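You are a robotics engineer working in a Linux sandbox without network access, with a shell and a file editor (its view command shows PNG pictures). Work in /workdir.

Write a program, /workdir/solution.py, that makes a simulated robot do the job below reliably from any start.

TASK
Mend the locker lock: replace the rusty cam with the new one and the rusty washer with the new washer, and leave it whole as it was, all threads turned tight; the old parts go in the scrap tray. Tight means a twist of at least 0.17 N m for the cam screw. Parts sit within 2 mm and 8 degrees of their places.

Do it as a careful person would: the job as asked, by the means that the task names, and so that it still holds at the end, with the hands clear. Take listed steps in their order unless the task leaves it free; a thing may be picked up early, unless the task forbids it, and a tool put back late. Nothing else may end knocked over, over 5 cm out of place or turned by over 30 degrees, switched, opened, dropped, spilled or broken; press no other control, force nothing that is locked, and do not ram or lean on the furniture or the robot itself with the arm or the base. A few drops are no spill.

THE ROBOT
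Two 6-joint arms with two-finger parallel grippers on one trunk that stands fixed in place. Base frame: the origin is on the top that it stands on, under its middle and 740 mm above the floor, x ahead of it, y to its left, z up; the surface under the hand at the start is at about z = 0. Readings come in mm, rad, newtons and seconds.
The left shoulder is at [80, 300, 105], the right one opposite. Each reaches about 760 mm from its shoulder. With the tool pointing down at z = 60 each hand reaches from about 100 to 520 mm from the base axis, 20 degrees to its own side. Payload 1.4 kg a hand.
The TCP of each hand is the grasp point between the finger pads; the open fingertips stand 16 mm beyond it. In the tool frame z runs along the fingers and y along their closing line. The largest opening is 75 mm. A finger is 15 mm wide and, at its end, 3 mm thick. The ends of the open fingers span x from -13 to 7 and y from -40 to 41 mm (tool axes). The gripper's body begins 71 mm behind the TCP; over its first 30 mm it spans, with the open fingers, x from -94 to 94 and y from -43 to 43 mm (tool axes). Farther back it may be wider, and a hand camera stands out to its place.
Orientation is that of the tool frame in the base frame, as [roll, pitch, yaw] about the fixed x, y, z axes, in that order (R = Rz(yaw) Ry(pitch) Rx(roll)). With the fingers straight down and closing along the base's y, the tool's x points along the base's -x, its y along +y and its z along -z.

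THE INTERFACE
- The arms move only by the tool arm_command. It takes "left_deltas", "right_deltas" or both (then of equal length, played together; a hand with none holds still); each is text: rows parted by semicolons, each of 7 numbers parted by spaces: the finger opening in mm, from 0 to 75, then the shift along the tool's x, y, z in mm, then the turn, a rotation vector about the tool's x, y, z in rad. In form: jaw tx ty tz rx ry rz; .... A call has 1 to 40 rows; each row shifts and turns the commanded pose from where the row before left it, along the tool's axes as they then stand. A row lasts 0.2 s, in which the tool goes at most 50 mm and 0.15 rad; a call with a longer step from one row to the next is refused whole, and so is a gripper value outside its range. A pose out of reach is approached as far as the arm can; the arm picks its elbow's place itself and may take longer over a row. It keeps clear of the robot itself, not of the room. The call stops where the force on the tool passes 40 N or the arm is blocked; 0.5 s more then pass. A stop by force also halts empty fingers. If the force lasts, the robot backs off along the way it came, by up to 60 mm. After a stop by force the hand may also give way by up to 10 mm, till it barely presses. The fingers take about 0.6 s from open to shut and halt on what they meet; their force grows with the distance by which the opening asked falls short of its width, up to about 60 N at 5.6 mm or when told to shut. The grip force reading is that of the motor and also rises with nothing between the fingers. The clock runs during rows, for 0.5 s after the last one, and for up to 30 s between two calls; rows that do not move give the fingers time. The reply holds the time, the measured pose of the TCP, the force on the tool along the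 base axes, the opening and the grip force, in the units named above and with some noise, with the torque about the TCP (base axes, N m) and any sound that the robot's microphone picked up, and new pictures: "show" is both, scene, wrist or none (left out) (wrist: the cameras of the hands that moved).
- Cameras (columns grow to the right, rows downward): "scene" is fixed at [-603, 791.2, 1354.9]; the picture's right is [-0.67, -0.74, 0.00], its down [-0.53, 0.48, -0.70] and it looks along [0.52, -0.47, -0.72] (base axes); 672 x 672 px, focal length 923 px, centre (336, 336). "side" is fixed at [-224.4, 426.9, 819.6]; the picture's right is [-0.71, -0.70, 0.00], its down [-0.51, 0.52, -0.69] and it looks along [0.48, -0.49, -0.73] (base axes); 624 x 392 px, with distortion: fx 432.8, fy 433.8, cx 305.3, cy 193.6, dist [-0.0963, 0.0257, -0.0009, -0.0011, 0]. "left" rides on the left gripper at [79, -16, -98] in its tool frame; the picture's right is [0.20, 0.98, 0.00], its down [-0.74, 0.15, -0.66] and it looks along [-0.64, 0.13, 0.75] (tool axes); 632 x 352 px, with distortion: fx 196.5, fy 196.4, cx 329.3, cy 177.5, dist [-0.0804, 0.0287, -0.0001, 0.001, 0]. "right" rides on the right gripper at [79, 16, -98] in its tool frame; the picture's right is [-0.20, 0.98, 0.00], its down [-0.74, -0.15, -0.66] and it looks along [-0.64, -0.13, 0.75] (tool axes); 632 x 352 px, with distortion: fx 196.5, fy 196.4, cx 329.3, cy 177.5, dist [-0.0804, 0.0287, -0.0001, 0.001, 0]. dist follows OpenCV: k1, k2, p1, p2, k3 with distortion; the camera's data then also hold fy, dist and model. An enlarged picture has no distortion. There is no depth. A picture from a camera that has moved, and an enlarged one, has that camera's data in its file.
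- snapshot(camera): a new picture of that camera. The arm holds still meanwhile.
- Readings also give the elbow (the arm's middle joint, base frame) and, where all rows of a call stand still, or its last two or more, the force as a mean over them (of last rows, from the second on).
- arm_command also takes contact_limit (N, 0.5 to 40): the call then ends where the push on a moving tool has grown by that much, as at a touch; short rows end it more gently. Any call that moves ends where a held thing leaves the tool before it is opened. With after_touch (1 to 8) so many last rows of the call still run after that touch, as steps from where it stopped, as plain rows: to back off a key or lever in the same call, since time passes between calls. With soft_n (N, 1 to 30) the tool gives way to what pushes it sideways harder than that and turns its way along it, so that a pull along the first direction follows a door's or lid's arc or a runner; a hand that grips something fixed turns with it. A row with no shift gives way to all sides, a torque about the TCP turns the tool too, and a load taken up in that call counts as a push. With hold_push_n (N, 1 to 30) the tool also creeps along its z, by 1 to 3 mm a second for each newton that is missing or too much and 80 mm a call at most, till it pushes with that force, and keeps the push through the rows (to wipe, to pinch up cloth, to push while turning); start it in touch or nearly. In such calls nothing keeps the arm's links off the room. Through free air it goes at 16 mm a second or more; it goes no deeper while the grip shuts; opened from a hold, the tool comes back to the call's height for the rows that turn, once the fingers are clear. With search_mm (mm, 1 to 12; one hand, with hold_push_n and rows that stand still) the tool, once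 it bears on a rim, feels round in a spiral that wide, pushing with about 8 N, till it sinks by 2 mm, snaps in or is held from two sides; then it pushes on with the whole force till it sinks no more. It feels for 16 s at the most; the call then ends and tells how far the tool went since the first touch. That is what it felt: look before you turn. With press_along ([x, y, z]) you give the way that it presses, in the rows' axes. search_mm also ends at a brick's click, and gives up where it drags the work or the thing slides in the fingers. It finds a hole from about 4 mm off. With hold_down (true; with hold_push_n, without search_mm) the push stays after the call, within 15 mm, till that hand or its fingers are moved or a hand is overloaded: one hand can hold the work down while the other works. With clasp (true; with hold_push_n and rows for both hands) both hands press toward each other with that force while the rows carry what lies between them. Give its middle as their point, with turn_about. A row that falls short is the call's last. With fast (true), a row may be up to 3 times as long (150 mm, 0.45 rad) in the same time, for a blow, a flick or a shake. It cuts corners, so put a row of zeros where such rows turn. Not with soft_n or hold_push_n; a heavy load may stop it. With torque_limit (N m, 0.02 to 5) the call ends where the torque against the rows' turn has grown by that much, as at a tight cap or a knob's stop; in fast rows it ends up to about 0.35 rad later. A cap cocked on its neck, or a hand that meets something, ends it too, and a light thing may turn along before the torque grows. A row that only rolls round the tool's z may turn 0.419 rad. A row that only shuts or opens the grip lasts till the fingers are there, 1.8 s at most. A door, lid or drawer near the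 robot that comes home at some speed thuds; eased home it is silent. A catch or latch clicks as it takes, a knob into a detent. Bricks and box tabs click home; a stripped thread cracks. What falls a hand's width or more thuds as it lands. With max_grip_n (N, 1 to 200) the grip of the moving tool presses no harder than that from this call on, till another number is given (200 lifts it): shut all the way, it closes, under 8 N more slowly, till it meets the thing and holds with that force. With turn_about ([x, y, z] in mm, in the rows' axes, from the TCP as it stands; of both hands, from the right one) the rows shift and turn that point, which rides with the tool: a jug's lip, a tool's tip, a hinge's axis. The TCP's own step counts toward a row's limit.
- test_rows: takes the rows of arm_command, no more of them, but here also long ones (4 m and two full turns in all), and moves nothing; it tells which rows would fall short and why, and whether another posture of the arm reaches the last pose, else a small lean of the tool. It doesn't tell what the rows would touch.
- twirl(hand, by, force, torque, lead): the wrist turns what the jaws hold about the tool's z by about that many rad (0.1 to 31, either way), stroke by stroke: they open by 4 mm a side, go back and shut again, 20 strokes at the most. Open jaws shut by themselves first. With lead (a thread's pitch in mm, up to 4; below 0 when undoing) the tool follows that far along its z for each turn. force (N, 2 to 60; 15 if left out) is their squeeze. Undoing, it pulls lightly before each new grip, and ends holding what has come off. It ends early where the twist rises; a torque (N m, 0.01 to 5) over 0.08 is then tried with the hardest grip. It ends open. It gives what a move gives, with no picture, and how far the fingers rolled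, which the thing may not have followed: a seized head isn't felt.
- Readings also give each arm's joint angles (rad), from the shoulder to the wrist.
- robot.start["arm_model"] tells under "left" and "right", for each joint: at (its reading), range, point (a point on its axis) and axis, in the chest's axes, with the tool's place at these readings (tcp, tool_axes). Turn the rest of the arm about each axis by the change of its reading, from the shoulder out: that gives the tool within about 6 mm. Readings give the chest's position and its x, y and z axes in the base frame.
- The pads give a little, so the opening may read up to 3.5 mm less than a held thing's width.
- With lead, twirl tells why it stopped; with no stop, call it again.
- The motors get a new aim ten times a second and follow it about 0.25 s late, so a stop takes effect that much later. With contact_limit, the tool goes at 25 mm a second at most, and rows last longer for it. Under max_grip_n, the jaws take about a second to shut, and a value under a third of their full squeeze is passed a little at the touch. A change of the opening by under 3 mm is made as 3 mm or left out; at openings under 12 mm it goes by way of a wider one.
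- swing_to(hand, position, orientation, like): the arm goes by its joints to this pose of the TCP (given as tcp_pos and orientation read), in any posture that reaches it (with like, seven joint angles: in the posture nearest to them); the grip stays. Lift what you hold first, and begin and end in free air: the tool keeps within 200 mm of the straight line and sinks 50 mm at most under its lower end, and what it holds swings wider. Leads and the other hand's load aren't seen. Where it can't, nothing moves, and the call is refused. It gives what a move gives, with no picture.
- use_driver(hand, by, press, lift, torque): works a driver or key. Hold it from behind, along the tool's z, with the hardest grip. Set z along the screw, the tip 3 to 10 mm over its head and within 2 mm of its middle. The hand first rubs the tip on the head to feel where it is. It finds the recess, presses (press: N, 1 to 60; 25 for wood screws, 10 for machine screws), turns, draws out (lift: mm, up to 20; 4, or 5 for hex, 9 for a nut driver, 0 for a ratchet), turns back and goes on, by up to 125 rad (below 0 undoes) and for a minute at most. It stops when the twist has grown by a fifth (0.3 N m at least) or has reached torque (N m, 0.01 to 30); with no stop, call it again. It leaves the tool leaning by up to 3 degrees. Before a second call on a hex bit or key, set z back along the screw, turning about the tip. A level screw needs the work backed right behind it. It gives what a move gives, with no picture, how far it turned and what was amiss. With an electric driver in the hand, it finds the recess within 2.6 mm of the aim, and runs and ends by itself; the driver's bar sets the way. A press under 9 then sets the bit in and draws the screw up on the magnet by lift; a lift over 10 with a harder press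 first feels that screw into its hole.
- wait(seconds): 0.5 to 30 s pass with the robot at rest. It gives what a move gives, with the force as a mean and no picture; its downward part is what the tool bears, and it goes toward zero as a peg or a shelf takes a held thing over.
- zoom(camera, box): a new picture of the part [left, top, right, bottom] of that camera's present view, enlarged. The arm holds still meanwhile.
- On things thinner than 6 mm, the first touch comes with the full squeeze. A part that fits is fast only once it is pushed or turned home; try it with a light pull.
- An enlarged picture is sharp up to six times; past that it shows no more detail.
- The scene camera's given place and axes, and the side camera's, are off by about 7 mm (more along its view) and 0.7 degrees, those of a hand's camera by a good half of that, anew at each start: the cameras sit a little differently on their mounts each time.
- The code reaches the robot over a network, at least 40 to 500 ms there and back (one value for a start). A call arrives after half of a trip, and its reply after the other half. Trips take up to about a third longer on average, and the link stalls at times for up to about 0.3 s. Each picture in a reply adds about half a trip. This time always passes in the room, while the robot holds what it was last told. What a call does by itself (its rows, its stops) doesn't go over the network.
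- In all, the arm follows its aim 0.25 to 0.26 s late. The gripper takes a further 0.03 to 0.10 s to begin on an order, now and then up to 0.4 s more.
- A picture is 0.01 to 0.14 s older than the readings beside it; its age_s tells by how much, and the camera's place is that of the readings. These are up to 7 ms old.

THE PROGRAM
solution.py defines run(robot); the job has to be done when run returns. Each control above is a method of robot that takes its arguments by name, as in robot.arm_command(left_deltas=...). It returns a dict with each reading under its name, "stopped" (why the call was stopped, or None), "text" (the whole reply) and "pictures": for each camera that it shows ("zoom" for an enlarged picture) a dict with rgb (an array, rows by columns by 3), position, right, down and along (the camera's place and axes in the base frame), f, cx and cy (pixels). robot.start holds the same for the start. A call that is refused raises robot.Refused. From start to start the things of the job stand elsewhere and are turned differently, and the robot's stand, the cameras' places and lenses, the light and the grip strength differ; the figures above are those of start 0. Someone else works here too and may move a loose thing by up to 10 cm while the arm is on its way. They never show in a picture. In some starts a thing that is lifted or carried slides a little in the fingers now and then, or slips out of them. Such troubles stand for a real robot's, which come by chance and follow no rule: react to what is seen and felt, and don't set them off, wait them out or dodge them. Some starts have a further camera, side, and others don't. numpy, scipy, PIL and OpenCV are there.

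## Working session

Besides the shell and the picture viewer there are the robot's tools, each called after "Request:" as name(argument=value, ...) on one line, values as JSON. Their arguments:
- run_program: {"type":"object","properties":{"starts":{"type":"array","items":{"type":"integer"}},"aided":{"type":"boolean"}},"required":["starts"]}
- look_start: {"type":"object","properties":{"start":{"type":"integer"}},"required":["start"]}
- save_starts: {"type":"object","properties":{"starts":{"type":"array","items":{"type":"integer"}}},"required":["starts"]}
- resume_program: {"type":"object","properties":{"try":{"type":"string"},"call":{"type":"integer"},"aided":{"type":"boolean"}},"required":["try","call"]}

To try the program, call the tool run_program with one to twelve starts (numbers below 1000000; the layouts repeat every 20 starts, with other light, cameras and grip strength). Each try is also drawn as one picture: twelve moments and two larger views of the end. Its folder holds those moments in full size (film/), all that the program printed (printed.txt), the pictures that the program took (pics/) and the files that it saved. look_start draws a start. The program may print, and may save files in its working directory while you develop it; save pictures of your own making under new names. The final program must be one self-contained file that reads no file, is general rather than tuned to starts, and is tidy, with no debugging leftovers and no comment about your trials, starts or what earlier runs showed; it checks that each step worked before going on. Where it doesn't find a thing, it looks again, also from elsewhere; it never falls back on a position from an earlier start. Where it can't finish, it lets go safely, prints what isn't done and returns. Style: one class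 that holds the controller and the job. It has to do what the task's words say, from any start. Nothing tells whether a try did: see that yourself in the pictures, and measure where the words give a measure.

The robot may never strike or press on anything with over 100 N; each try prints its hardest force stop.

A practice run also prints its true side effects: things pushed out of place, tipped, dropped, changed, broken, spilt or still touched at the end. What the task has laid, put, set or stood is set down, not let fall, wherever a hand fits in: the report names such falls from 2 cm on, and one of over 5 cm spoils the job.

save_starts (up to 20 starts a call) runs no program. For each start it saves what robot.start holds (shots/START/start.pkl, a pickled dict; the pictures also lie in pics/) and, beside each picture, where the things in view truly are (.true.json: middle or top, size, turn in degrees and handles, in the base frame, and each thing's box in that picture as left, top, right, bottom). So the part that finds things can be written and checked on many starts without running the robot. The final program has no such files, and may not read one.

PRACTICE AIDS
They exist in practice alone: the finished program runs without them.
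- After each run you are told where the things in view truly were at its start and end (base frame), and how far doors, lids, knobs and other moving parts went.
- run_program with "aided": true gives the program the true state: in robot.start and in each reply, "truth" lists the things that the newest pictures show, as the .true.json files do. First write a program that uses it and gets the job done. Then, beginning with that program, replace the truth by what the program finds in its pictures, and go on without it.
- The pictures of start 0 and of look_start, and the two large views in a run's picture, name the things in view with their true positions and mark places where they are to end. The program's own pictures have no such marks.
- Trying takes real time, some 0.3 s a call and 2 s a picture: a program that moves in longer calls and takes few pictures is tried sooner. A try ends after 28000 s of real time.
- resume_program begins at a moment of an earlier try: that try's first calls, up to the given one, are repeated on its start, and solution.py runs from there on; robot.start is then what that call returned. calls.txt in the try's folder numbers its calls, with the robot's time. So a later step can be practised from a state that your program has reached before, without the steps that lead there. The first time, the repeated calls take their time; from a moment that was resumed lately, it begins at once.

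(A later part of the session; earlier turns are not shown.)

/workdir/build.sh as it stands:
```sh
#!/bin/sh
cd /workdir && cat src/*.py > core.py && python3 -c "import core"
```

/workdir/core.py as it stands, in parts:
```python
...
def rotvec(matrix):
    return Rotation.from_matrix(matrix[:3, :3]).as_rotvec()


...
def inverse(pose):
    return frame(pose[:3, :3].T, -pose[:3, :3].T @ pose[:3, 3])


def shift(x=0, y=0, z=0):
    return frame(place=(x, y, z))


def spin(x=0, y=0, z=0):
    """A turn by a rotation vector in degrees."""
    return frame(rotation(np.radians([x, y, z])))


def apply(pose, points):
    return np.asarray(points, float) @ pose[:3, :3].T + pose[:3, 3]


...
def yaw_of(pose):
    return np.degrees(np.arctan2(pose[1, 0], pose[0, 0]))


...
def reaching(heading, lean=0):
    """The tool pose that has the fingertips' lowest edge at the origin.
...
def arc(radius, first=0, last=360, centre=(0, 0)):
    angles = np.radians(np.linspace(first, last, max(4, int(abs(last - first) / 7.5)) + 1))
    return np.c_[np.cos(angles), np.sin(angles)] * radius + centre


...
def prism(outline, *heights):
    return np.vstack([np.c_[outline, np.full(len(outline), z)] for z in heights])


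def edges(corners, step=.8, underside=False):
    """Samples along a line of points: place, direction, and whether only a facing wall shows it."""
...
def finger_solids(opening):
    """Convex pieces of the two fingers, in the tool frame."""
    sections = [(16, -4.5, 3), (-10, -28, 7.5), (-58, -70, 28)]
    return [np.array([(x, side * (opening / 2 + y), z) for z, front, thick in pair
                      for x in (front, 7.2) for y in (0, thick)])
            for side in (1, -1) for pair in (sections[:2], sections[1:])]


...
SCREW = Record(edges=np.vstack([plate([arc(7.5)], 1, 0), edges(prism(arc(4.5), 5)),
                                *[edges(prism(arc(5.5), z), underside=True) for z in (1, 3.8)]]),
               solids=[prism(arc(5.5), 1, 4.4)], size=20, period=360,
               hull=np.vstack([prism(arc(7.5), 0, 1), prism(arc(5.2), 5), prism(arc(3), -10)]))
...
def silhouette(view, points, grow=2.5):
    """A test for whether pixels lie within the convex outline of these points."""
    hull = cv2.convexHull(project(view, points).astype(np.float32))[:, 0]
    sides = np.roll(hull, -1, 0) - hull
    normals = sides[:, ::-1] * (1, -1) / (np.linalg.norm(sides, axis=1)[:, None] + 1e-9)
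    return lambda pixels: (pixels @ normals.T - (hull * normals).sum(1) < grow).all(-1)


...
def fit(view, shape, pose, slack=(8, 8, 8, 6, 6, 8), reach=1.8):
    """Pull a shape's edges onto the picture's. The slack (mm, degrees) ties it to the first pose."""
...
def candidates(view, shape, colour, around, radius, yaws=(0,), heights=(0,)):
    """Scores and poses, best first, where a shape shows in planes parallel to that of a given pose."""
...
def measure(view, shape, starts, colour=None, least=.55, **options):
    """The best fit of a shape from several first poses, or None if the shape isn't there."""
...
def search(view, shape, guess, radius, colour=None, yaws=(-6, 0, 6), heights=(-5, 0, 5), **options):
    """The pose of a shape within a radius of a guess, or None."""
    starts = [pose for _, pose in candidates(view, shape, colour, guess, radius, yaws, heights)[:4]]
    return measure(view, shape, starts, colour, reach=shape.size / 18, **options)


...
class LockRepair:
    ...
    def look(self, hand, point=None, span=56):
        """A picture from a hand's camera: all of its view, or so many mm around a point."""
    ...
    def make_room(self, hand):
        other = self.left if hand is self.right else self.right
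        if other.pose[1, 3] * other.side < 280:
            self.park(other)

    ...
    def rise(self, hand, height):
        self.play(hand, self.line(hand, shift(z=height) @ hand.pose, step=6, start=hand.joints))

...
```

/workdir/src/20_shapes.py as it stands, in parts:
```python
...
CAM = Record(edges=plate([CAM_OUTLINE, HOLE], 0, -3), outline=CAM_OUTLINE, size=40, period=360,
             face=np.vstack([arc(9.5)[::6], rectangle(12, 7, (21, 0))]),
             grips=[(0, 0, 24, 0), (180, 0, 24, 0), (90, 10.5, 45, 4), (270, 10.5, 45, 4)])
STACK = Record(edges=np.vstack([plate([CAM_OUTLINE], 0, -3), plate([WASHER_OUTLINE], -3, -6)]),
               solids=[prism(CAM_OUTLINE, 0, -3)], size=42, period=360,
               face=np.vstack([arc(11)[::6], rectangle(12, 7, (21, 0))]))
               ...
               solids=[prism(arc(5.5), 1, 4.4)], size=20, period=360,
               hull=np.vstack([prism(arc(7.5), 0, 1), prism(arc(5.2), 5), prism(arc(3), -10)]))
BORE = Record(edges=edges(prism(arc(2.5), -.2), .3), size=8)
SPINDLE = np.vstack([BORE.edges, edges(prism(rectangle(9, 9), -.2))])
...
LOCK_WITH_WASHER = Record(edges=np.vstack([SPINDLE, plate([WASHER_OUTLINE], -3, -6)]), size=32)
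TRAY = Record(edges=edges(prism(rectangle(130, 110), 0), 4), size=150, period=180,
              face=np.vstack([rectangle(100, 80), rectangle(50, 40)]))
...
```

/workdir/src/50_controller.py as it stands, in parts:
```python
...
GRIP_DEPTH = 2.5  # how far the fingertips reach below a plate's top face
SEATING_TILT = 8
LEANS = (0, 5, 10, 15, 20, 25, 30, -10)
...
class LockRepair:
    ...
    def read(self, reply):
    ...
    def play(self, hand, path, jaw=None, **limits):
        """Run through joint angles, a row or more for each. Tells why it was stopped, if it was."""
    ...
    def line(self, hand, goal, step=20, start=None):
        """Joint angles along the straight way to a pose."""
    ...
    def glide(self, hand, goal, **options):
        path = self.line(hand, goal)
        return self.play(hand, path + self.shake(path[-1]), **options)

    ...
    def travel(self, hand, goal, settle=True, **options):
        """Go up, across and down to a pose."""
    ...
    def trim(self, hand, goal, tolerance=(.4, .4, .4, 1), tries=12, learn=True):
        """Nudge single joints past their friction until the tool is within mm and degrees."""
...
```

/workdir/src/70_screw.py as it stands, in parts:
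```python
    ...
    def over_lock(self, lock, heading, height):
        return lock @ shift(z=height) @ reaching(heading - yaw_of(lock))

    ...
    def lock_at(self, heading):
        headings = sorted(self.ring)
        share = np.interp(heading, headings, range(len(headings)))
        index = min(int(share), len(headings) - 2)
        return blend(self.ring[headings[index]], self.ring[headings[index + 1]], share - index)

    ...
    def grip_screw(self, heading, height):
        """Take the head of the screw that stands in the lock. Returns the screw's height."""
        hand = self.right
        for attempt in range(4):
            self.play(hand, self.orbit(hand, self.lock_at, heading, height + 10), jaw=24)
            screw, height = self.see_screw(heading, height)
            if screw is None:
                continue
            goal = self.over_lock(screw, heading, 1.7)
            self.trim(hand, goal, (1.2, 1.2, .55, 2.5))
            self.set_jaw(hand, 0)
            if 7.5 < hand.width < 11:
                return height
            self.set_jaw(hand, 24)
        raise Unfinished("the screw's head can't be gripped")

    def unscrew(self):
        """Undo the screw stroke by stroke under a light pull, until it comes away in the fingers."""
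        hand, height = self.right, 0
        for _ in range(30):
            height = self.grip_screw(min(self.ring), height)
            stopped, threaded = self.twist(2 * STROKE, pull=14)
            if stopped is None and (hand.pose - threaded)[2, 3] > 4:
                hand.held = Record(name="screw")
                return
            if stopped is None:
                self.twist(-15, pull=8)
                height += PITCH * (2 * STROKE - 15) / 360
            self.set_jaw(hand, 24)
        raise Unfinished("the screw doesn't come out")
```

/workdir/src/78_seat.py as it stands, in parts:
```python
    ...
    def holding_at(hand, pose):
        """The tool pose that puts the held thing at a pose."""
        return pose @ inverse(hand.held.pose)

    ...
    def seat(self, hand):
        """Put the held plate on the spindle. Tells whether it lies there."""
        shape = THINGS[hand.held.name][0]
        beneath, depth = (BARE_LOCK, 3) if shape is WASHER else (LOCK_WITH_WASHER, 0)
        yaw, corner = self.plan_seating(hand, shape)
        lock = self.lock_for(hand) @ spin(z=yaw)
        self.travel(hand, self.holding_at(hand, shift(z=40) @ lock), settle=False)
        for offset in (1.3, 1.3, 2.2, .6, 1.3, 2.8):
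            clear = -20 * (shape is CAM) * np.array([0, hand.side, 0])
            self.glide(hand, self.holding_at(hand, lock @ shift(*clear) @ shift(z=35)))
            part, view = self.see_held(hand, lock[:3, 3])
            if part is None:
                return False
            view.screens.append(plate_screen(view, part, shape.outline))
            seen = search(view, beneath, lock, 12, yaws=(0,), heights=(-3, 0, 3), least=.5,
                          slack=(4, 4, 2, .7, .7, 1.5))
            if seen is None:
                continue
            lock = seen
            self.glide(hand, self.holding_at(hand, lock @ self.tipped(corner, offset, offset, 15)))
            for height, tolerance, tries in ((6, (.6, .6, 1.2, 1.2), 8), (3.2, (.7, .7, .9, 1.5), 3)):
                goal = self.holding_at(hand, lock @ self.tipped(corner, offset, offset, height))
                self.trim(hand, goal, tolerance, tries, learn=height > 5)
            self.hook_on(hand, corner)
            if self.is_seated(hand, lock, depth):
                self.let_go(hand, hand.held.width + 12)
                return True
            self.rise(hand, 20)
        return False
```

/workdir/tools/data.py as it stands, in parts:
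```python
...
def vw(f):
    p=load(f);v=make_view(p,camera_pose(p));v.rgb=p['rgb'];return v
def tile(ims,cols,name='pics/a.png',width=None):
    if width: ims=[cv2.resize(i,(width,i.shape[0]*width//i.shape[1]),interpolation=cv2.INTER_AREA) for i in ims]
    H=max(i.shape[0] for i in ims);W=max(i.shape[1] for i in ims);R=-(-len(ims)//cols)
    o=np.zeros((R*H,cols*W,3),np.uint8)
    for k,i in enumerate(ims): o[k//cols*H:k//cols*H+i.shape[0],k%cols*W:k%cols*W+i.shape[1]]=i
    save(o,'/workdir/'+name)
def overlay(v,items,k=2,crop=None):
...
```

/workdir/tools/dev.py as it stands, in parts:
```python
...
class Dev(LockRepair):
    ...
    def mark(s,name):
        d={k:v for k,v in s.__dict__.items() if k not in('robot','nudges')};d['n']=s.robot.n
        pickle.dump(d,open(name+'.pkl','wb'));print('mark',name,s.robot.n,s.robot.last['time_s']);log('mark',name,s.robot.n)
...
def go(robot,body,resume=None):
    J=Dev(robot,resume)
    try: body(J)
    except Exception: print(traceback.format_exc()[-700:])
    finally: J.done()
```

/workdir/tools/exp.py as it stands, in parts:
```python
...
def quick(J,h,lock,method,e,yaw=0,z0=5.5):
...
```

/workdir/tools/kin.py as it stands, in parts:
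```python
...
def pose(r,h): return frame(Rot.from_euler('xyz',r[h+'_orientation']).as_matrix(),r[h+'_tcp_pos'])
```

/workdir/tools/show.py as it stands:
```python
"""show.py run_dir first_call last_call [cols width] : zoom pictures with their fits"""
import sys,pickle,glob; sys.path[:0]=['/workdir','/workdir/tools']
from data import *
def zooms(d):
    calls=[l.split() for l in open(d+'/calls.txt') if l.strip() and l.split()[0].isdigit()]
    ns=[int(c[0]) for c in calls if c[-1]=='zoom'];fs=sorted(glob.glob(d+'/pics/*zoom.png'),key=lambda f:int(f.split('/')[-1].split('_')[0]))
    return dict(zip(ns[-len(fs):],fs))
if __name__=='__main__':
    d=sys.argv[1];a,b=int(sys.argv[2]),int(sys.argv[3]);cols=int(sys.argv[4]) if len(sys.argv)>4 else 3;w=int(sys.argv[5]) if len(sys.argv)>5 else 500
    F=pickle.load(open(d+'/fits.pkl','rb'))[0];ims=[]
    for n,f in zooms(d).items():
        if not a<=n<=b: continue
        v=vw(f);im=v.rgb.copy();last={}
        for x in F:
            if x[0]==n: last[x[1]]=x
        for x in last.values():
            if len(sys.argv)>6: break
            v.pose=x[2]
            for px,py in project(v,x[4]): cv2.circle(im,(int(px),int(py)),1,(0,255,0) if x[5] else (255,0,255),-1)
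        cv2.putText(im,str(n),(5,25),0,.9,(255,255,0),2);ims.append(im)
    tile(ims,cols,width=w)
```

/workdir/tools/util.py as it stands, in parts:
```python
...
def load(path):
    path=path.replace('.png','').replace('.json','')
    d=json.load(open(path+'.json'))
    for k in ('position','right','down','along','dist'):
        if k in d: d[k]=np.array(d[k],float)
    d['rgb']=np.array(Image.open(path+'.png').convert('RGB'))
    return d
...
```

Request:
resume_program(try="029_start3", call=239, aided=true)

```text
start 3: the program ran to its end; ended at 518 s after 44 calls; force stops 0; side effects: rp screw is still touched; picture: runs/033_start3/film.png
truly, at the start (base frame, mm): new washer middle [187.0, 101.0, 2.0], turned -68.0 degrees; new cam middle [268.0, 174.0, 18.0], turned -98.0 degrees; cam screw middle [300.0, -40.0, 57.0], turned -90.0 degrees; rusty cam middle [300.0, -29.0, 58.0], turned -90.0 degrees; rusty washer middle [300.0, -40.0, 55.0], turned -90.0 degrees; scrap tray top [301.0, 326.0, 4.0], turned -69.0 degrees; red scrap tray middle [301.0, 326.0, 15.0], turned -69.0 degrees; leaflet middle [574.0, -256.0, 133.0], turned -97.0 degrees; spares board middle [288.0, 137.0, 10.0], turned -98.0 degrees; cross screwdriver middle [383.0, 75.0, 15.0], turned -89.0 degrees
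truly, at the end (base frame, mm): new washer middle [300.0, -40.0, 56.0], turned 0.0 degrees; new cam middle [300.0, -29.0, 59.0], turned -89.0 degrees; cam screw middle [365.0, -398.0, 113.0], turned -80.0 degrees; rusty cam middle [289.0, 347.0, 6.0], turned 11.0 degrees; rusty washer middle [313.0, 305.0, 6.0], turned 1.0 degrees; scrap tray top [301.0, 326.0, 4.0], turned -69.0 degrees; cross screwdriver middle [383.0, 75.0, 15.0], turned -89.0 degrees; spares board middle [288.0, 137.0, 10.0], turned -98.0 degrees; leaflet middle [574.0, -256.0, 133.0], turned -97.0 degrees; red scrap tray middle [301.0, 326.0, 15.0], turned -69.0 degrees
True [('new washer', [300.0, -40.0, 56.0], 0.0, 0)]
mark washer 255 471.4
True [('new cam', [266.0, 175.0, 37.0], -98.0, 1)]
mark camheld 270 490.6
True [('new cam', [300.0, -29.0, 59.0], -89.0, 0)]
mark cam 282 517.5
```

```bash
cd /workdir; d=$(ls -d runs/* | tail -n 1); cat $d/log.txt;  python3 tools/show.py $d 240 999 4 450
```

```text
243   fit WASHER OK 0.85 0.56 [299.92 -35.    94.48] yaw 90.8 [-0.3 -1.6]
243   fit BARE_LOCK OK 0.69 0.73 [303.9  -37.72  61.58] yaw 90.7 [-1. -1.]
247   trim True 3 [ 0.3 -0.7 -3.5] -> [ 0.41  0.4  -1.16] [-0.8 -0.3  0.2]
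250   trim False 3 [ 0.5  0.4 -4. ] -> [-1.45 -0.45 -1.36] [-1.1 -0.3 -0. ]
251   hook (1, -1) [306.78 -35.43  66.15] moved [-4.93 -3.91 -7.9 ] [-1.3, -0.4, 3.0]
252   fit WASHER NO 0.70 0.57 [303.03 -39.01  58.55] yaw 90.5 [-0.5 -1.3]
252   fit WASHER OK 0.70 0.57 [303.02 -39.01  58.56] yaw 90.6 [-0.4 -1.3]
252   fit BORE OK 0.74 1.00 [303.17 -38.7   61.57] yaw 90.6 [-0.4 -1.3]
252 is_seated ['left', '.', 3] -> True w 30.2 9.0 t 467.5
255 let_go ['left', 44] ->  w 44.3 9.0 t 471.4
255 seat ['left'] -> True w 44.3 9.0 t 471.4
mark washer 255
255   plan left new cam 15 cost 16.7 h270 l5 open 59
257   fit CAM OK 0.90 0.68 [269.18 167.45  18.71] yaw 82.7 [-0.2 -1.5]
258   fit BOARD OK 0.90 0.61 [290.64 141.32   5.59] yaw 82.6 [ 0.2 -1.2]
258   plan left new cam 5 cost 12.0 h270 l5 open 59
260   fit CAM OK 0.91 0.69 [268.22 166.87  18.71] yaw 82.6 [ 0.1 -1.5]
262   trim True 2 [  0.4  -2.4 -10.3] -> [ 0.45 -0.99 -1.18] [-0.5 -0.7 -0.1]
263   fit CAM OK 0.91 0.69 [267.97 166.27  18.83] yaw 82.5 [ 0.2 -1.6]
267   trim True 4 [-0.9 -1.3 -8. ] -> [ 0.1  -0.01  0.05] [-0.5 -0.8  0. ]
270   fit CAM OK 0.87 0.57 [266.14 167.61  38.94] yaw 82.2 [ 1.5 -2.3]
270 pick ['left', 'new cam'] -> True w 43.6 9.0 t 490.6
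mark camheld 270
273   fit CAM OK 0.80 0.57 [321.32 -35.67  95.35] yaw 89.8 [-0.4 -0.4]
273   fit LOCK_WITH_WASHER OK 0.75 0.70 [301.83 -39.14  61.81] yaw 90.4 [-0.5 -0.8]
276   trim True 2 [ 0.   0.2 -7.8] -> [ 0.25 -0.54 -0.01] [-1.  -1.   0.2]
277   trim True 1 [ 0.3 -0.5 -2.8] -> [ 0.37 -0.5   0.19] [-1.3 -1.2  0.1]
278   hook (1, -1) [302.75 -36.81  64.64] moved [-2.21 -2.67 -2.55] [1.2, -1.9, 7.0]
279   fit CAM OK 0.78 0.57 [302.44 -39.09  61.26] yaw 91.1 [-1.  -2.3]
279   fit BORE OK 0.71 1.00 [302.8  -38.74  61.28] yaw 91.1 [-1.  -2.3]
279 is_seated ['left', '.', 0] -> True w 43.6 9.0 t 514.1
282 let_go ['left', 57] ->  w 56.5 9.0 t 517.5
282 seat ['left'] -> True w 56.5 9.0 t 517.5
mark cam 282
```

View /workdir/pics/a.png

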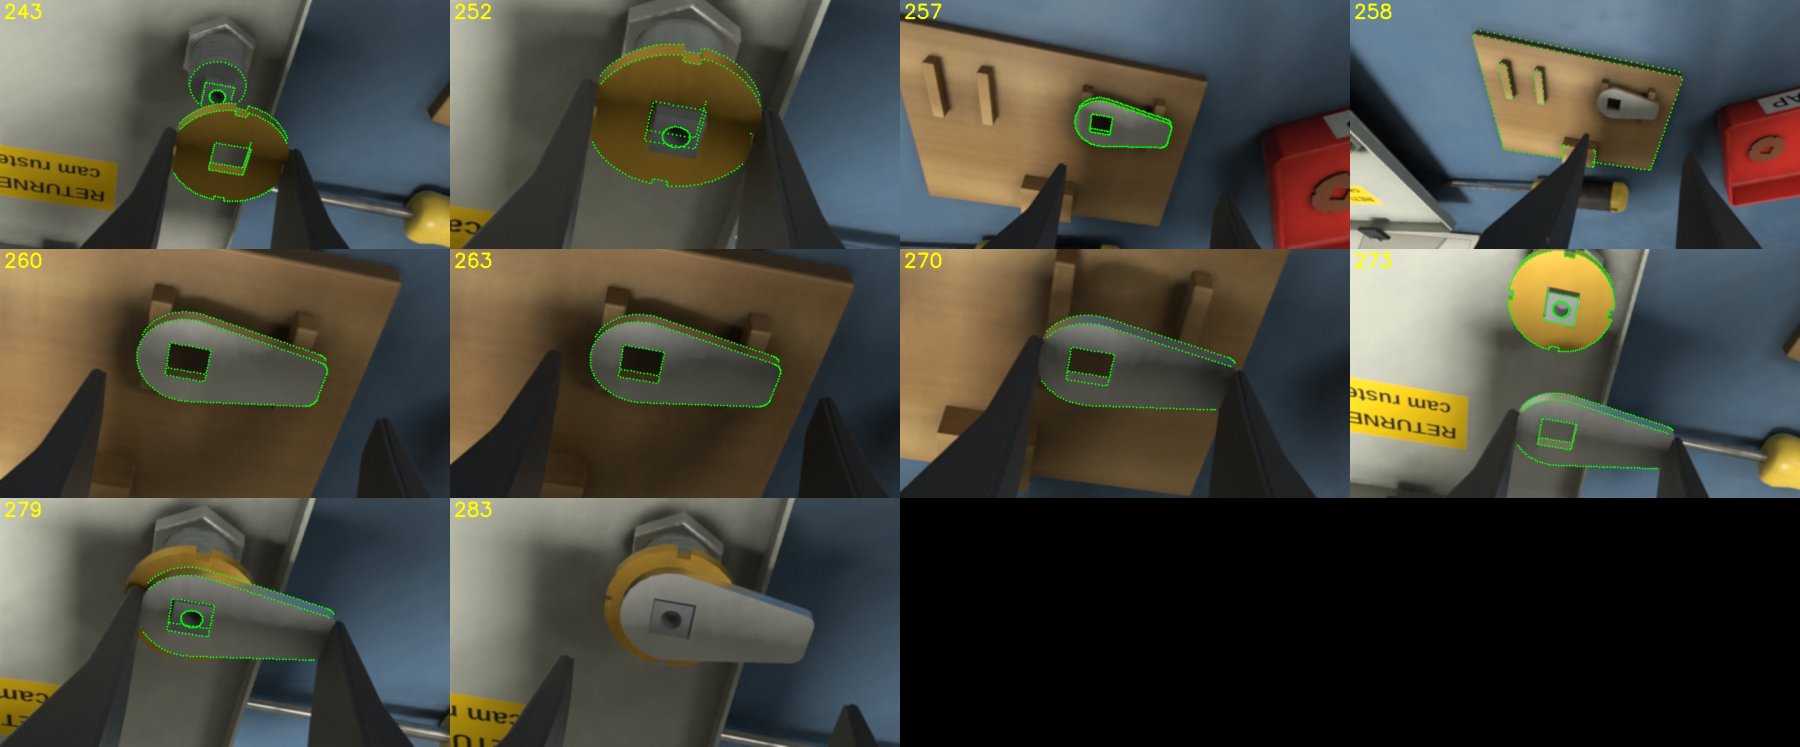

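```bash
cd /workdir && sed -i 's/clear = -20 \* (shape is CAM) \* np.array(\[0, hand.side, 0\])/clear = 20 * (shape is CAM)/; s/lock @ shift(\*clear) @ shift(z=35)/lock @ shift(0, clear, 35)/' src/78_seat.py && ./build.sh && cat > /tmp/m.py <<'E'
import sys; sys.path[:0]=['/workdir','/workdir/tools']
from show import *
np.set_printoptions(precision=2,suppress=True)
ims=[]
for d,n in (('runs/026_start3',138),('runs/026_start0',158),('runs/026_start5',134)):
    Z=zooms(d);S=pickle.load(open(d+'/out.pkl','rb'));h=S['right']
    v=vw(Z[n]);pose=v.pose@inverse(h.stated_mount);v.pose=pose@h.mount
    v.screens=[silhouette(v,apply(pose,s),4) for s in finger_solids(10.5)]
    g=pose@inverse(shift(z=1.7)@reaching(0))
    for R in (2,2.25,2.5):
        M=Record(edges=np.vstack([SCREW.edges,edges(prism(arc(R),-10),.3,underside=True)]),solids=SCREW.solids+[prism(arc(7.5),0,1)],size=20)
        P=candidates(v,M,None,g,3,(0,),(-1,0,1))[0][1]
        f=fit(v,M,P,slack=(2,2,2,4,4,.01),reach=.6);r=inverse(g)@f.pose;print(R,f.score.round(2),round(f.share,2),r[:3,3],np.degrees(rotvec(r)))
        if R==2.25: ims.append(overlay(v,[(M,f.pose)],k=4,crop=(apply(f.pose,(0,0,-2)),12)))
    ims.append(overlay(v,[],k=4,crop=(apply(f.pose,(0,0,-2)),12)))
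tile(ims[::2]+ims[1::2],3)
E
python3 /tmp/m.py
```

```text
2 0.7 0.36 [0.29 0.18 0.03] [-1.12 -1.97 -0.  ]
2.25 0.73 0.38 [-0.37  0.38  0.79] [ 0.7  -0.32  0.  ]
2.5 0.71 0.38 [0.07 0.29 0.25] [ 0.87 -1.48 -0.  ]
2 0.54 0.39 [-3.54  0.53  1.58] [ 1.05 -1.99  0.  ]
2.25 0.55 0.4 [-3.32  0.45  1.33] [ 0.36 -2.78 -0.  ]
2.5 0.55 0.4 [-3.07  0.41  1.06] [ 0.48 -3.76 -0.  ]
2 0.74 0.42 [-0.41 -0.01 -1.08] [ 0.92  0.84 -0.  ]
2.25 0.73 0.41 [-0.16 -0.05 -1.35] [ 1.21 -0.26 -0.  ]
2.5 0.72 0.41 [ 0.06 -0.04 -1.59] [ 1.62 -1.4  -0.  ]
```

View /workdir/pics/a.png

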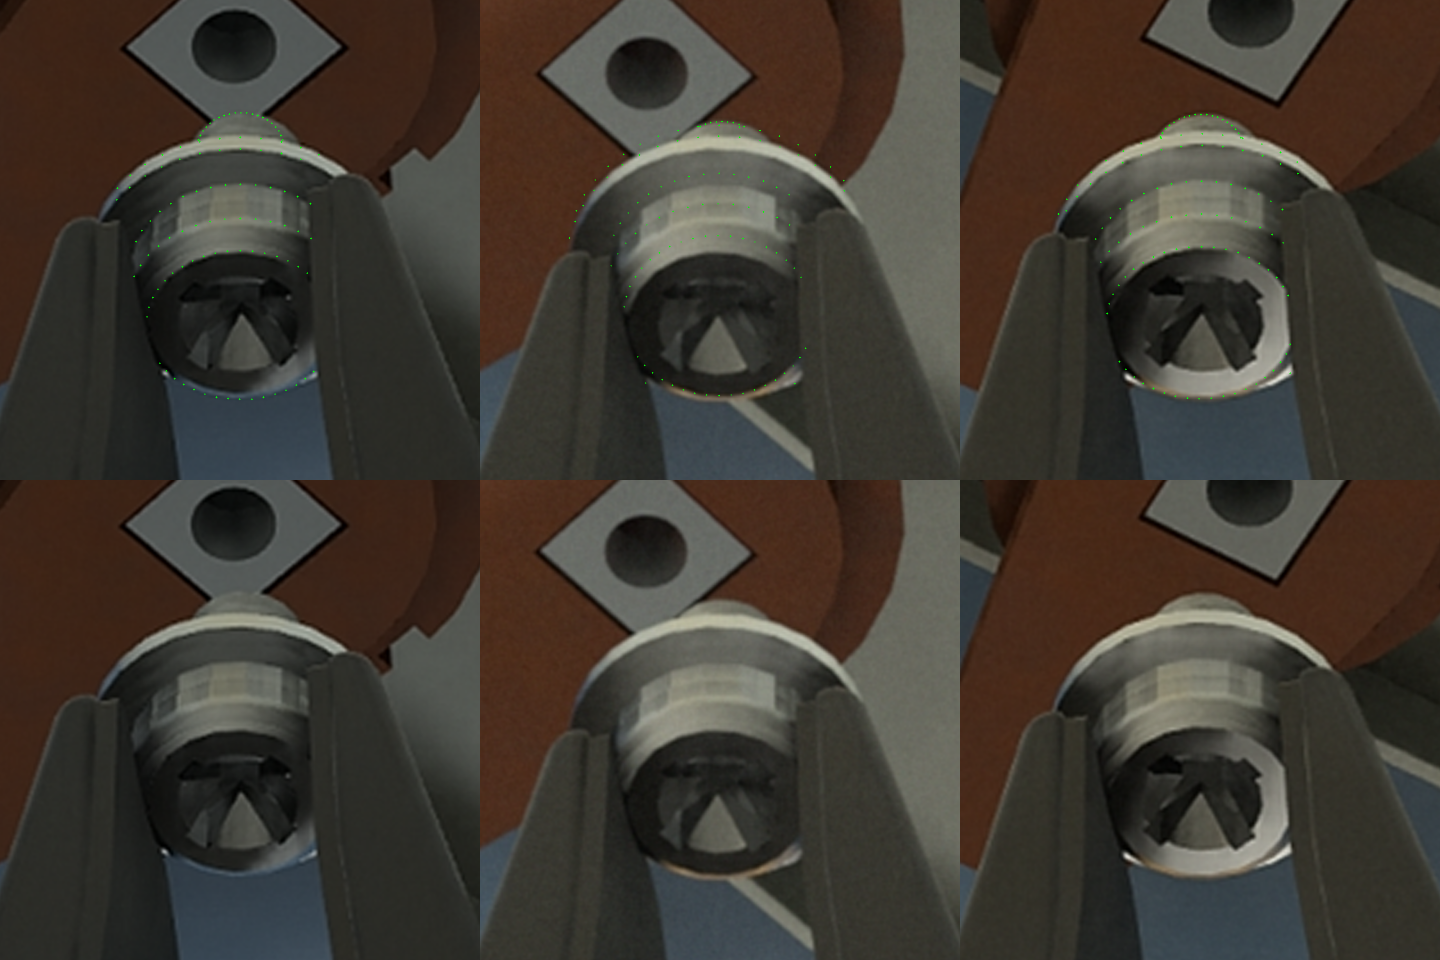

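```bash
cd /workdir && python3 - <<'E'
p='src/78_seat.py';s=open(p).read()
s=s.replace("clear = 20 * (shape is CAM)","clear = 22 * (shape is CAM and hand.held.pose[0, 0] > .5)")
open(p,'w').write(s)
p='src/20_shapes.py';s=open(p).read()
s=s.replace("TRAY = Record(","""OPEN_LOCK = Record(edges=np.vstack([SPINDLE, STACK.edges]), solids=STACK.solids, size=42)
LOOSE_SCREW = Record(edges=np.vstack([SCREW.edges, edges(prism(arc(2.25), -10), .3, underside=True)]),
                     solids=SCREW.solids + [prism(arc(7.5), 0, 1)], size=20)
TRAY = Record(""")
s=s.replace("prism(arc(3), -10)]))","prism(arc(2.5), -10)]))")
open(p,'w').write(s)
p='src/70_screw.py';s=open(p).read()
s=s.replace('''Record(name="screw")''','''Record(name="screw", width=11, pose=inverse(shift(z=HEAD_GRIP) @ reaching(0)))''')
s=s.replace("self.over_lock(screw, heading, 1.7)","self.over_lock(screw, heading, HEAD_GRIP)")
s+='''
    def see_held_screw(self, span=30):
        """Measure the held screw anew. Gives its pose, None if it is gone, and a picture around it."""
        hand = self.right
        view = self.look(hand, apply(hand.pose @ hand.held.pose, (0, 0, 25 - span)), span)
        if hand.width < 6:
            return None, view
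        usual = hand.pose @ inverse(shift(z=HEAD_GRIP) @ reaching(0))
        starts = [usual @ shift(x, 0, 2.5) @ spin(y=tilt) @ shift(z=-2.5)
                  for x in np.arange(-2.8, 3, .7) for tilt in (0, -9, 9, -18, 18)]
        screw = measure(view, LOOSE_SCREW, starts, least=.5, slack=(1, 1, .2, 1, 4, .01), reach=.5)
        if screw is not None:
            hand.held.pose = inverse(hand.pose) @ screw
            view.screens.append(silhouette(view, apply(screw, SCREW.hull), 4))
        return screw, view
'''
open(p,'w').write(s)
p='src/50_controller.py';s=open(p).read()
s=s.replace("SEATING_TILT","HEAD_GRIP = 1.7  # height of the fingertips over the underside of the screw's flange\nSEATING_TILT",1)
open(p,'w').write(s)
E
./build.sh; cat > solution.py <<'E'
import sys; sys.path.insert(0,'/workdir/tools')
from exp import *
def body(J):
    h=J.right;h.held=Record(name="screw", width=11, pose=inverse(shift(z=HEAD_GRIP) @ reaching(0)))
    J.make_room(h);hd=max(J.ring);lock=J.lock_at(hd);up=lambda l,z:l@shift(z=z)@spin(z=hd-yaw_of(l))
    J.travel(h,J.holding_at(h,up(lock,28)))
    s,v=J.see_held_screw(44);print(np.degrees(rotvec(h.held.pose@spin(y=180))),h.held.pose[:3,3])
    lock=search(v,OPEN_LOCK,lock,8);print((lock-J.lock_at(hd))[:3,3])
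    J.trim(h,J.holding_at(h,up(lock,20)),(1,1,1,1));s,v=J.see_held_screw(34);print(h.held.pose[:3,3])
    l2=search(v,OPEN_LOCK,lock,3);print((l2-lock)[:3,3]);J.lk=up(l2,0);J.mark('above')
    for e in ((0,0),(1,0),(-1,0),(0,1),(0,-1),(2,0),(-2,0)): quick(J,h,J.lk,('push',13),e,z0=11.5)
    J.see_held_screw();print(np.degrees(rotvec(h.held.pose@spin(y=180))),h.held.pose[:3,3])
def run(robot): go(robot,body,'/workdir/runs/033_start3/cam.pkl')
E
```

```text
(no output)
```

Request:
resume_program(try="033_start3", call=282, aided=true)

```text
start 3: the program ran to its end; ended at 643 s after 78 calls; force stops 0; side effects: rp screw is still touched; picture: runs/034_start3/film.png
truly, at the start (base frame, mm): new washer middle [187.0, 101.0, 2.0], turned -68.0 degrees; new cam middle [268.0, 174.0, 18.0], turned -98.0 degrees; cam screw middle [300.0, -40.0, 57.0], turned -90.0 degrees; rusty cam middle [300.0, -29.0, 58.0], turned -90.0 degrees; rusty washer middle [300.0, -40.0, 55.0], turned -90.0 degrees; scrap tray top [301.0, 326.0, 4.0], turned -69.0 degrees; red scrap tray middle [301.0, 326.0, 15.0], turned -69.0 degrees; leaflet middle [574.0, -256.0, 133.0], turned -97.0 degrees; spares board middle [288.0, 137.0, 10.0], turned -98.0 degrees; cross screwdriver middle [383.0, 75.0, 15.0], turned -89.0 degrees
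truly, at the end (base frame, mm): new washer middle [300.0, -40.0, 55.0], turned 0.0 degrees; new cam middle [300.0, -29.0, 58.0], turned -90.0 degrees; cam screw middle [303.0, -42.0, 82.0], turned 84.0 degrees; rusty cam middle [289.0, 347.0, 6.0], turned 11.0 degrees; rusty washer middle [313.0, 305.0, 6.0], turned 1.0 degrees; scrap tray top [301.0, 326.0, 4.0], turned -69.0 degrees; red scrap tray middle [301.0, 326.0, 15.0], turned -69.0 degrees; cross screwdriver middle [383.0, 75.0, 15.0], turned -89.0 degrees; spares board middle [288.0, 137.0, 10.0], turned -98.0 degrees; leaflet middle [574.0, -256.0, 133.0], turned -97.0 degrees
[-0.06  1.23  0.  ] [ 1.33  0.07 17.69]
[ 1.37 -1.51  1.05]
[ 1.6   0.24 17.68]
[-0.71 -0.24 -0.1 ]
mark above 292 539.3
push [ 0.1 -0.  11.3] 0 -> [1.  0.9 8.8]  8.2 2s
push [ 0.2 -0.1 11.6] 0 -> [0.  1.7 8.8]  7.4 2s
push [-1.7 -0.3 12.1] 0 -> [-0.6  1.7  8.8]  6.5 2s
push [-0.7  0.3 10.9] 0 -> [-0.4  1.1  8.6]  6.8 2s
push [-1.2 -1.5 11.7] 0 -> [-1.4  0.3  8.9]  9.0 2s
push [ 1.9 -0.6 11.8] 0 -> [2.4 0.7 9. ]  8.3 2s
push [-2.7 -0.6 12.8] 0 -> [-2.1  0.5  8.8]  5.0 2s
[0.34 1.22 0.  ] [ 1.28  0.15 17.7 ]
```

```bash
cd /workdir; d=$(ls -d runs/* | tail -n 1); cat $d/log.txt;  python3 tools/show.py $d 283 999 3 600
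```

```text
285   fit LOOSE_SCREW OK 0.75 0.33 [305.18 -28.79  90.64] yaw 152.6 [-3.9  0.5]
285   fit OPEN_LOCK OK 0.66 0.62 [307.76 -27.44  66.6 ] yaw 94.5 [-3.  -1.9]
291   trim True 6 [ 1.8 -0.  -4. ] -> [-0.37 -0.19  0.81] [ 0.9 -0.7  0.3]
292   fit LOOSE_SCREW OK 0.68 0.31 [307.53 -29.93  85.55] yaw 152.3 [-5.4  0.3]
292   fit OPEN_LOCK OK 0.66 0.58 [307.05 -27.67  66.5 ] yaw 94.6 [-3.  -1.8]
mark above 292
299   trim False 6 [-0.5  0.3 -6.8] -> [ 0.42 -0.04  0.22] [ 1.1 -0.9  0. ]
309   trim False 6 [ 0.3  1.1 -7.4] -> [-0.27  0.52 -0.11] [ 0.5 -0.5  0.1]
316   trim True 3 [ 1.   0.9 -6. ] -> [-0.3   0.2  -0.64] [ 0.7 -0.7  0.2]
326   trim False 6 [ 1.1  0.5 -8.4] -> [-0.74 -0.33  0.57] [ 1.1 -1.1 -0. ]
336   trim False 6 [ 0.5  2.8 -6.9] -> [-0.73  0.24 -0.22] [ 0.5 -0.2  0.2]
346   trim False 6 [ 1.9  2.3 -6.2] -> [ 0.14 -0.42 -0.34] [ 0.9 -0.4  0.4]
356   trim False 6 [ 1.1  2.5 -6.3] -> [-0.31  0.14 -1.31] [ 0.3 -0.4 -0.1]
360   fit LOOSE_SCREW OK 0.69 0.32 [309.43 -29.75  89.94] yaw 152.9 [-0.  -2.8]
```

View /workdir/pics/a.png

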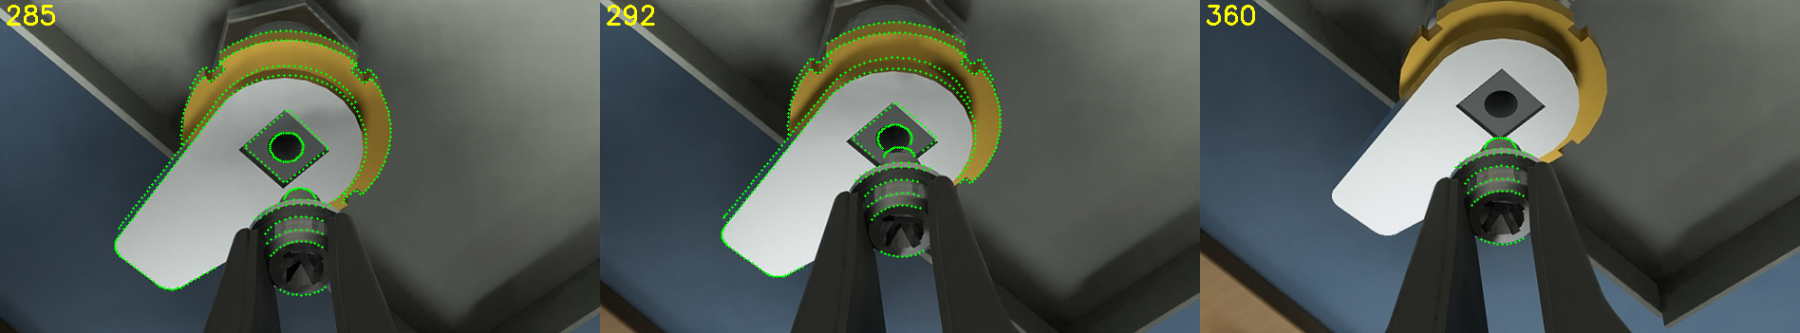

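```bash
cd /workdir && cat >> tools/exp.py <<'E'
def screwin(J,h,lock,e,tilt=12,off=1,d=(1,0),S=11,D=12,pic=False):
    at=lambda p:J.holding_at(h,p);d=np.array(d,float);n=np.array([-d[1],d[0]])
    def tp(a=0,b=0,z=0,share=1): return shift(*(d*a+n*b),z)@spin(*n*tilt*share)@shift(z=10)
    tip=lambda:(inverse(lock)@h.pose@h.held.pose@shift(z=-10))[:3,3].round(1)
    base=lock@shift(*e);N=J.robot.n;o=[]
    J.glide(h,at(base@tp(-off,0,11)));J.trim(h,at(base@tp(-off,0,2.5)),(.6,.6,1,1.5),tries=6);J.trim(h,at(base@tp(-off,0,.3)),(.6,.6,.8,1.5),tries=3,learn=False);o.append(tip())
    start=h.pose@h.held.pose@inverse(tp())
    for leg in ([(0,0,-D,1)],[(S*.7,0,-D,1),(S,S*.4,-D,1),(S,-S*.4,-D,1),(S,0,-D,1)],[(S*.7,0,-D-2,0),(0,3,-D-4,0),(0,-3,-D-4,0),(1,0,-D-4,0)]):
        path=[h.aim]
        for a in leg: path+=J.line(h,at(start@tp(*a)),step=2.5,start=path[-1])
        J.play(h,path);o.append(tip())
        if pic: J.look(h,lock[:3,3],24)
    print(e,tilt,d,*o,J.robot.n-N);return o[-1][2]<-2.6
E
cat > solution.py <<'E'
import sys; sys.path.insert(0,'/workdir/tools')
from exp import *
def body(J):
    h=J.right
    for k,(e,d) in enumerate((((0,0),(1,0)),((0,0),(-1,0)),((0,0),(0,1)),((0,0),(0,-1)))):
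        screwin(J,h,J.lk,e,d=d,pic=True);J.rise(h,22)
    J.see_held_screw();print(np.degrees(rotvec(h.held.pose@spin(y=180))),h.held.pose[:3,3])
def run(robot): go(robot,body,'/workdir/runs/034_start3/above.pkl')
E
```

```text
(no output)
```

Request:
resume_program(try="034_start3", call=292, aided=true)

```text
start 3: the program ran to its end; ended at 620 s after 53 calls; force stops 0; side effects: none; picture: runs/035_start3/film.png
truly, at the start (base frame, mm): new washer middle [187.0, 101.0, 2.0], turned -68.0 degrees; new cam middle [268.0, 174.0, 18.0], turned -98.0 degrees; cam screw middle [300.0, -40.0, 57.0], turned -90.0 degrees; rusty cam middle [300.0, -29.0, 58.0], turned -90.0 degrees; rusty washer middle [300.0, -40.0, 55.0], turned -90.0 degrees; scrap tray top [301.0, 326.0, 4.0], turned -69.0 degrees; red scrap tray middle [301.0, 326.0, 15.0], turned -69.0 degrees; leaflet middle [574.0, -256.0, 133.0], turned -97.0 degrees; spares board middle [288.0, 137.0, 10.0], turned -98.0 degrees; cross screwdriver middle [383.0, 75.0, 15.0], turned -89.0 degrees
truly, at the end (base frame, mm): new washer middle [300.0, -40.0, 56.0], turned 0.0 degrees; new cam middle [300.0, -29.0, 59.0], turned -90.0 degrees; cam screw middle [300.0, -40.0, 63.0], turned 76.0 degrees; rusty cam middle [289.0, 347.0, 6.0], turned 11.0 degrees; rusty washer middle [313.0, 305.0, 6.0], turned 1.0 degrees; scrap tray top [301.0, 326.0, 4.0], turned -69.0 degrees; red scrap tray middle [301.0, 326.0, 15.0], turned -69.0 degrees; cross screwdriver middle [383.0, 75.0, 15.0], turned -89.0 degrees; spares board middle [288.0, 137.0, 10.0], turned -98.0 degrees; leaflet middle [574.0, -256.0, 133.0], turned -97.0 degrees
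(0, 0) 12 [1. 0.] [-1.6  0.4  1.3] [-1.8  0.2  0.8] [ 1.1 -1.1  1. ] [-2.6 -0.4 -1.3] 12
(0, 0) 12 [-1.  0.] [0.8 0.5 0.4] [ 0.6  1.  -5.1] [-1.6  1.4 -5.8] [ 1.  -0.7 -4.9] 12
(0, 0) 12 [0. 1.] [-0.3 -0.7  0.8] [ 0.2 -3.1 -2.4] [-1.9 10.2 -5.1] [ -0.7   9.2 -10.3] 11
(0, 0) 12 [ 0. -1.] [0.7 1.5 0.6] [ 1.   2.4 -3.9] [ 1.1 -1.6 -3.7] [-0.1 -5.1 -2.5] 13
[ 0.21  4.34 -0.02] [ 1.6   0.24 17.68]
```

```bash
cd /workdir; d=$(ls -d runs/* | tail -n 1);  python3 tools/show.py $d 293 999 3 560
```

```text
(no output)
```

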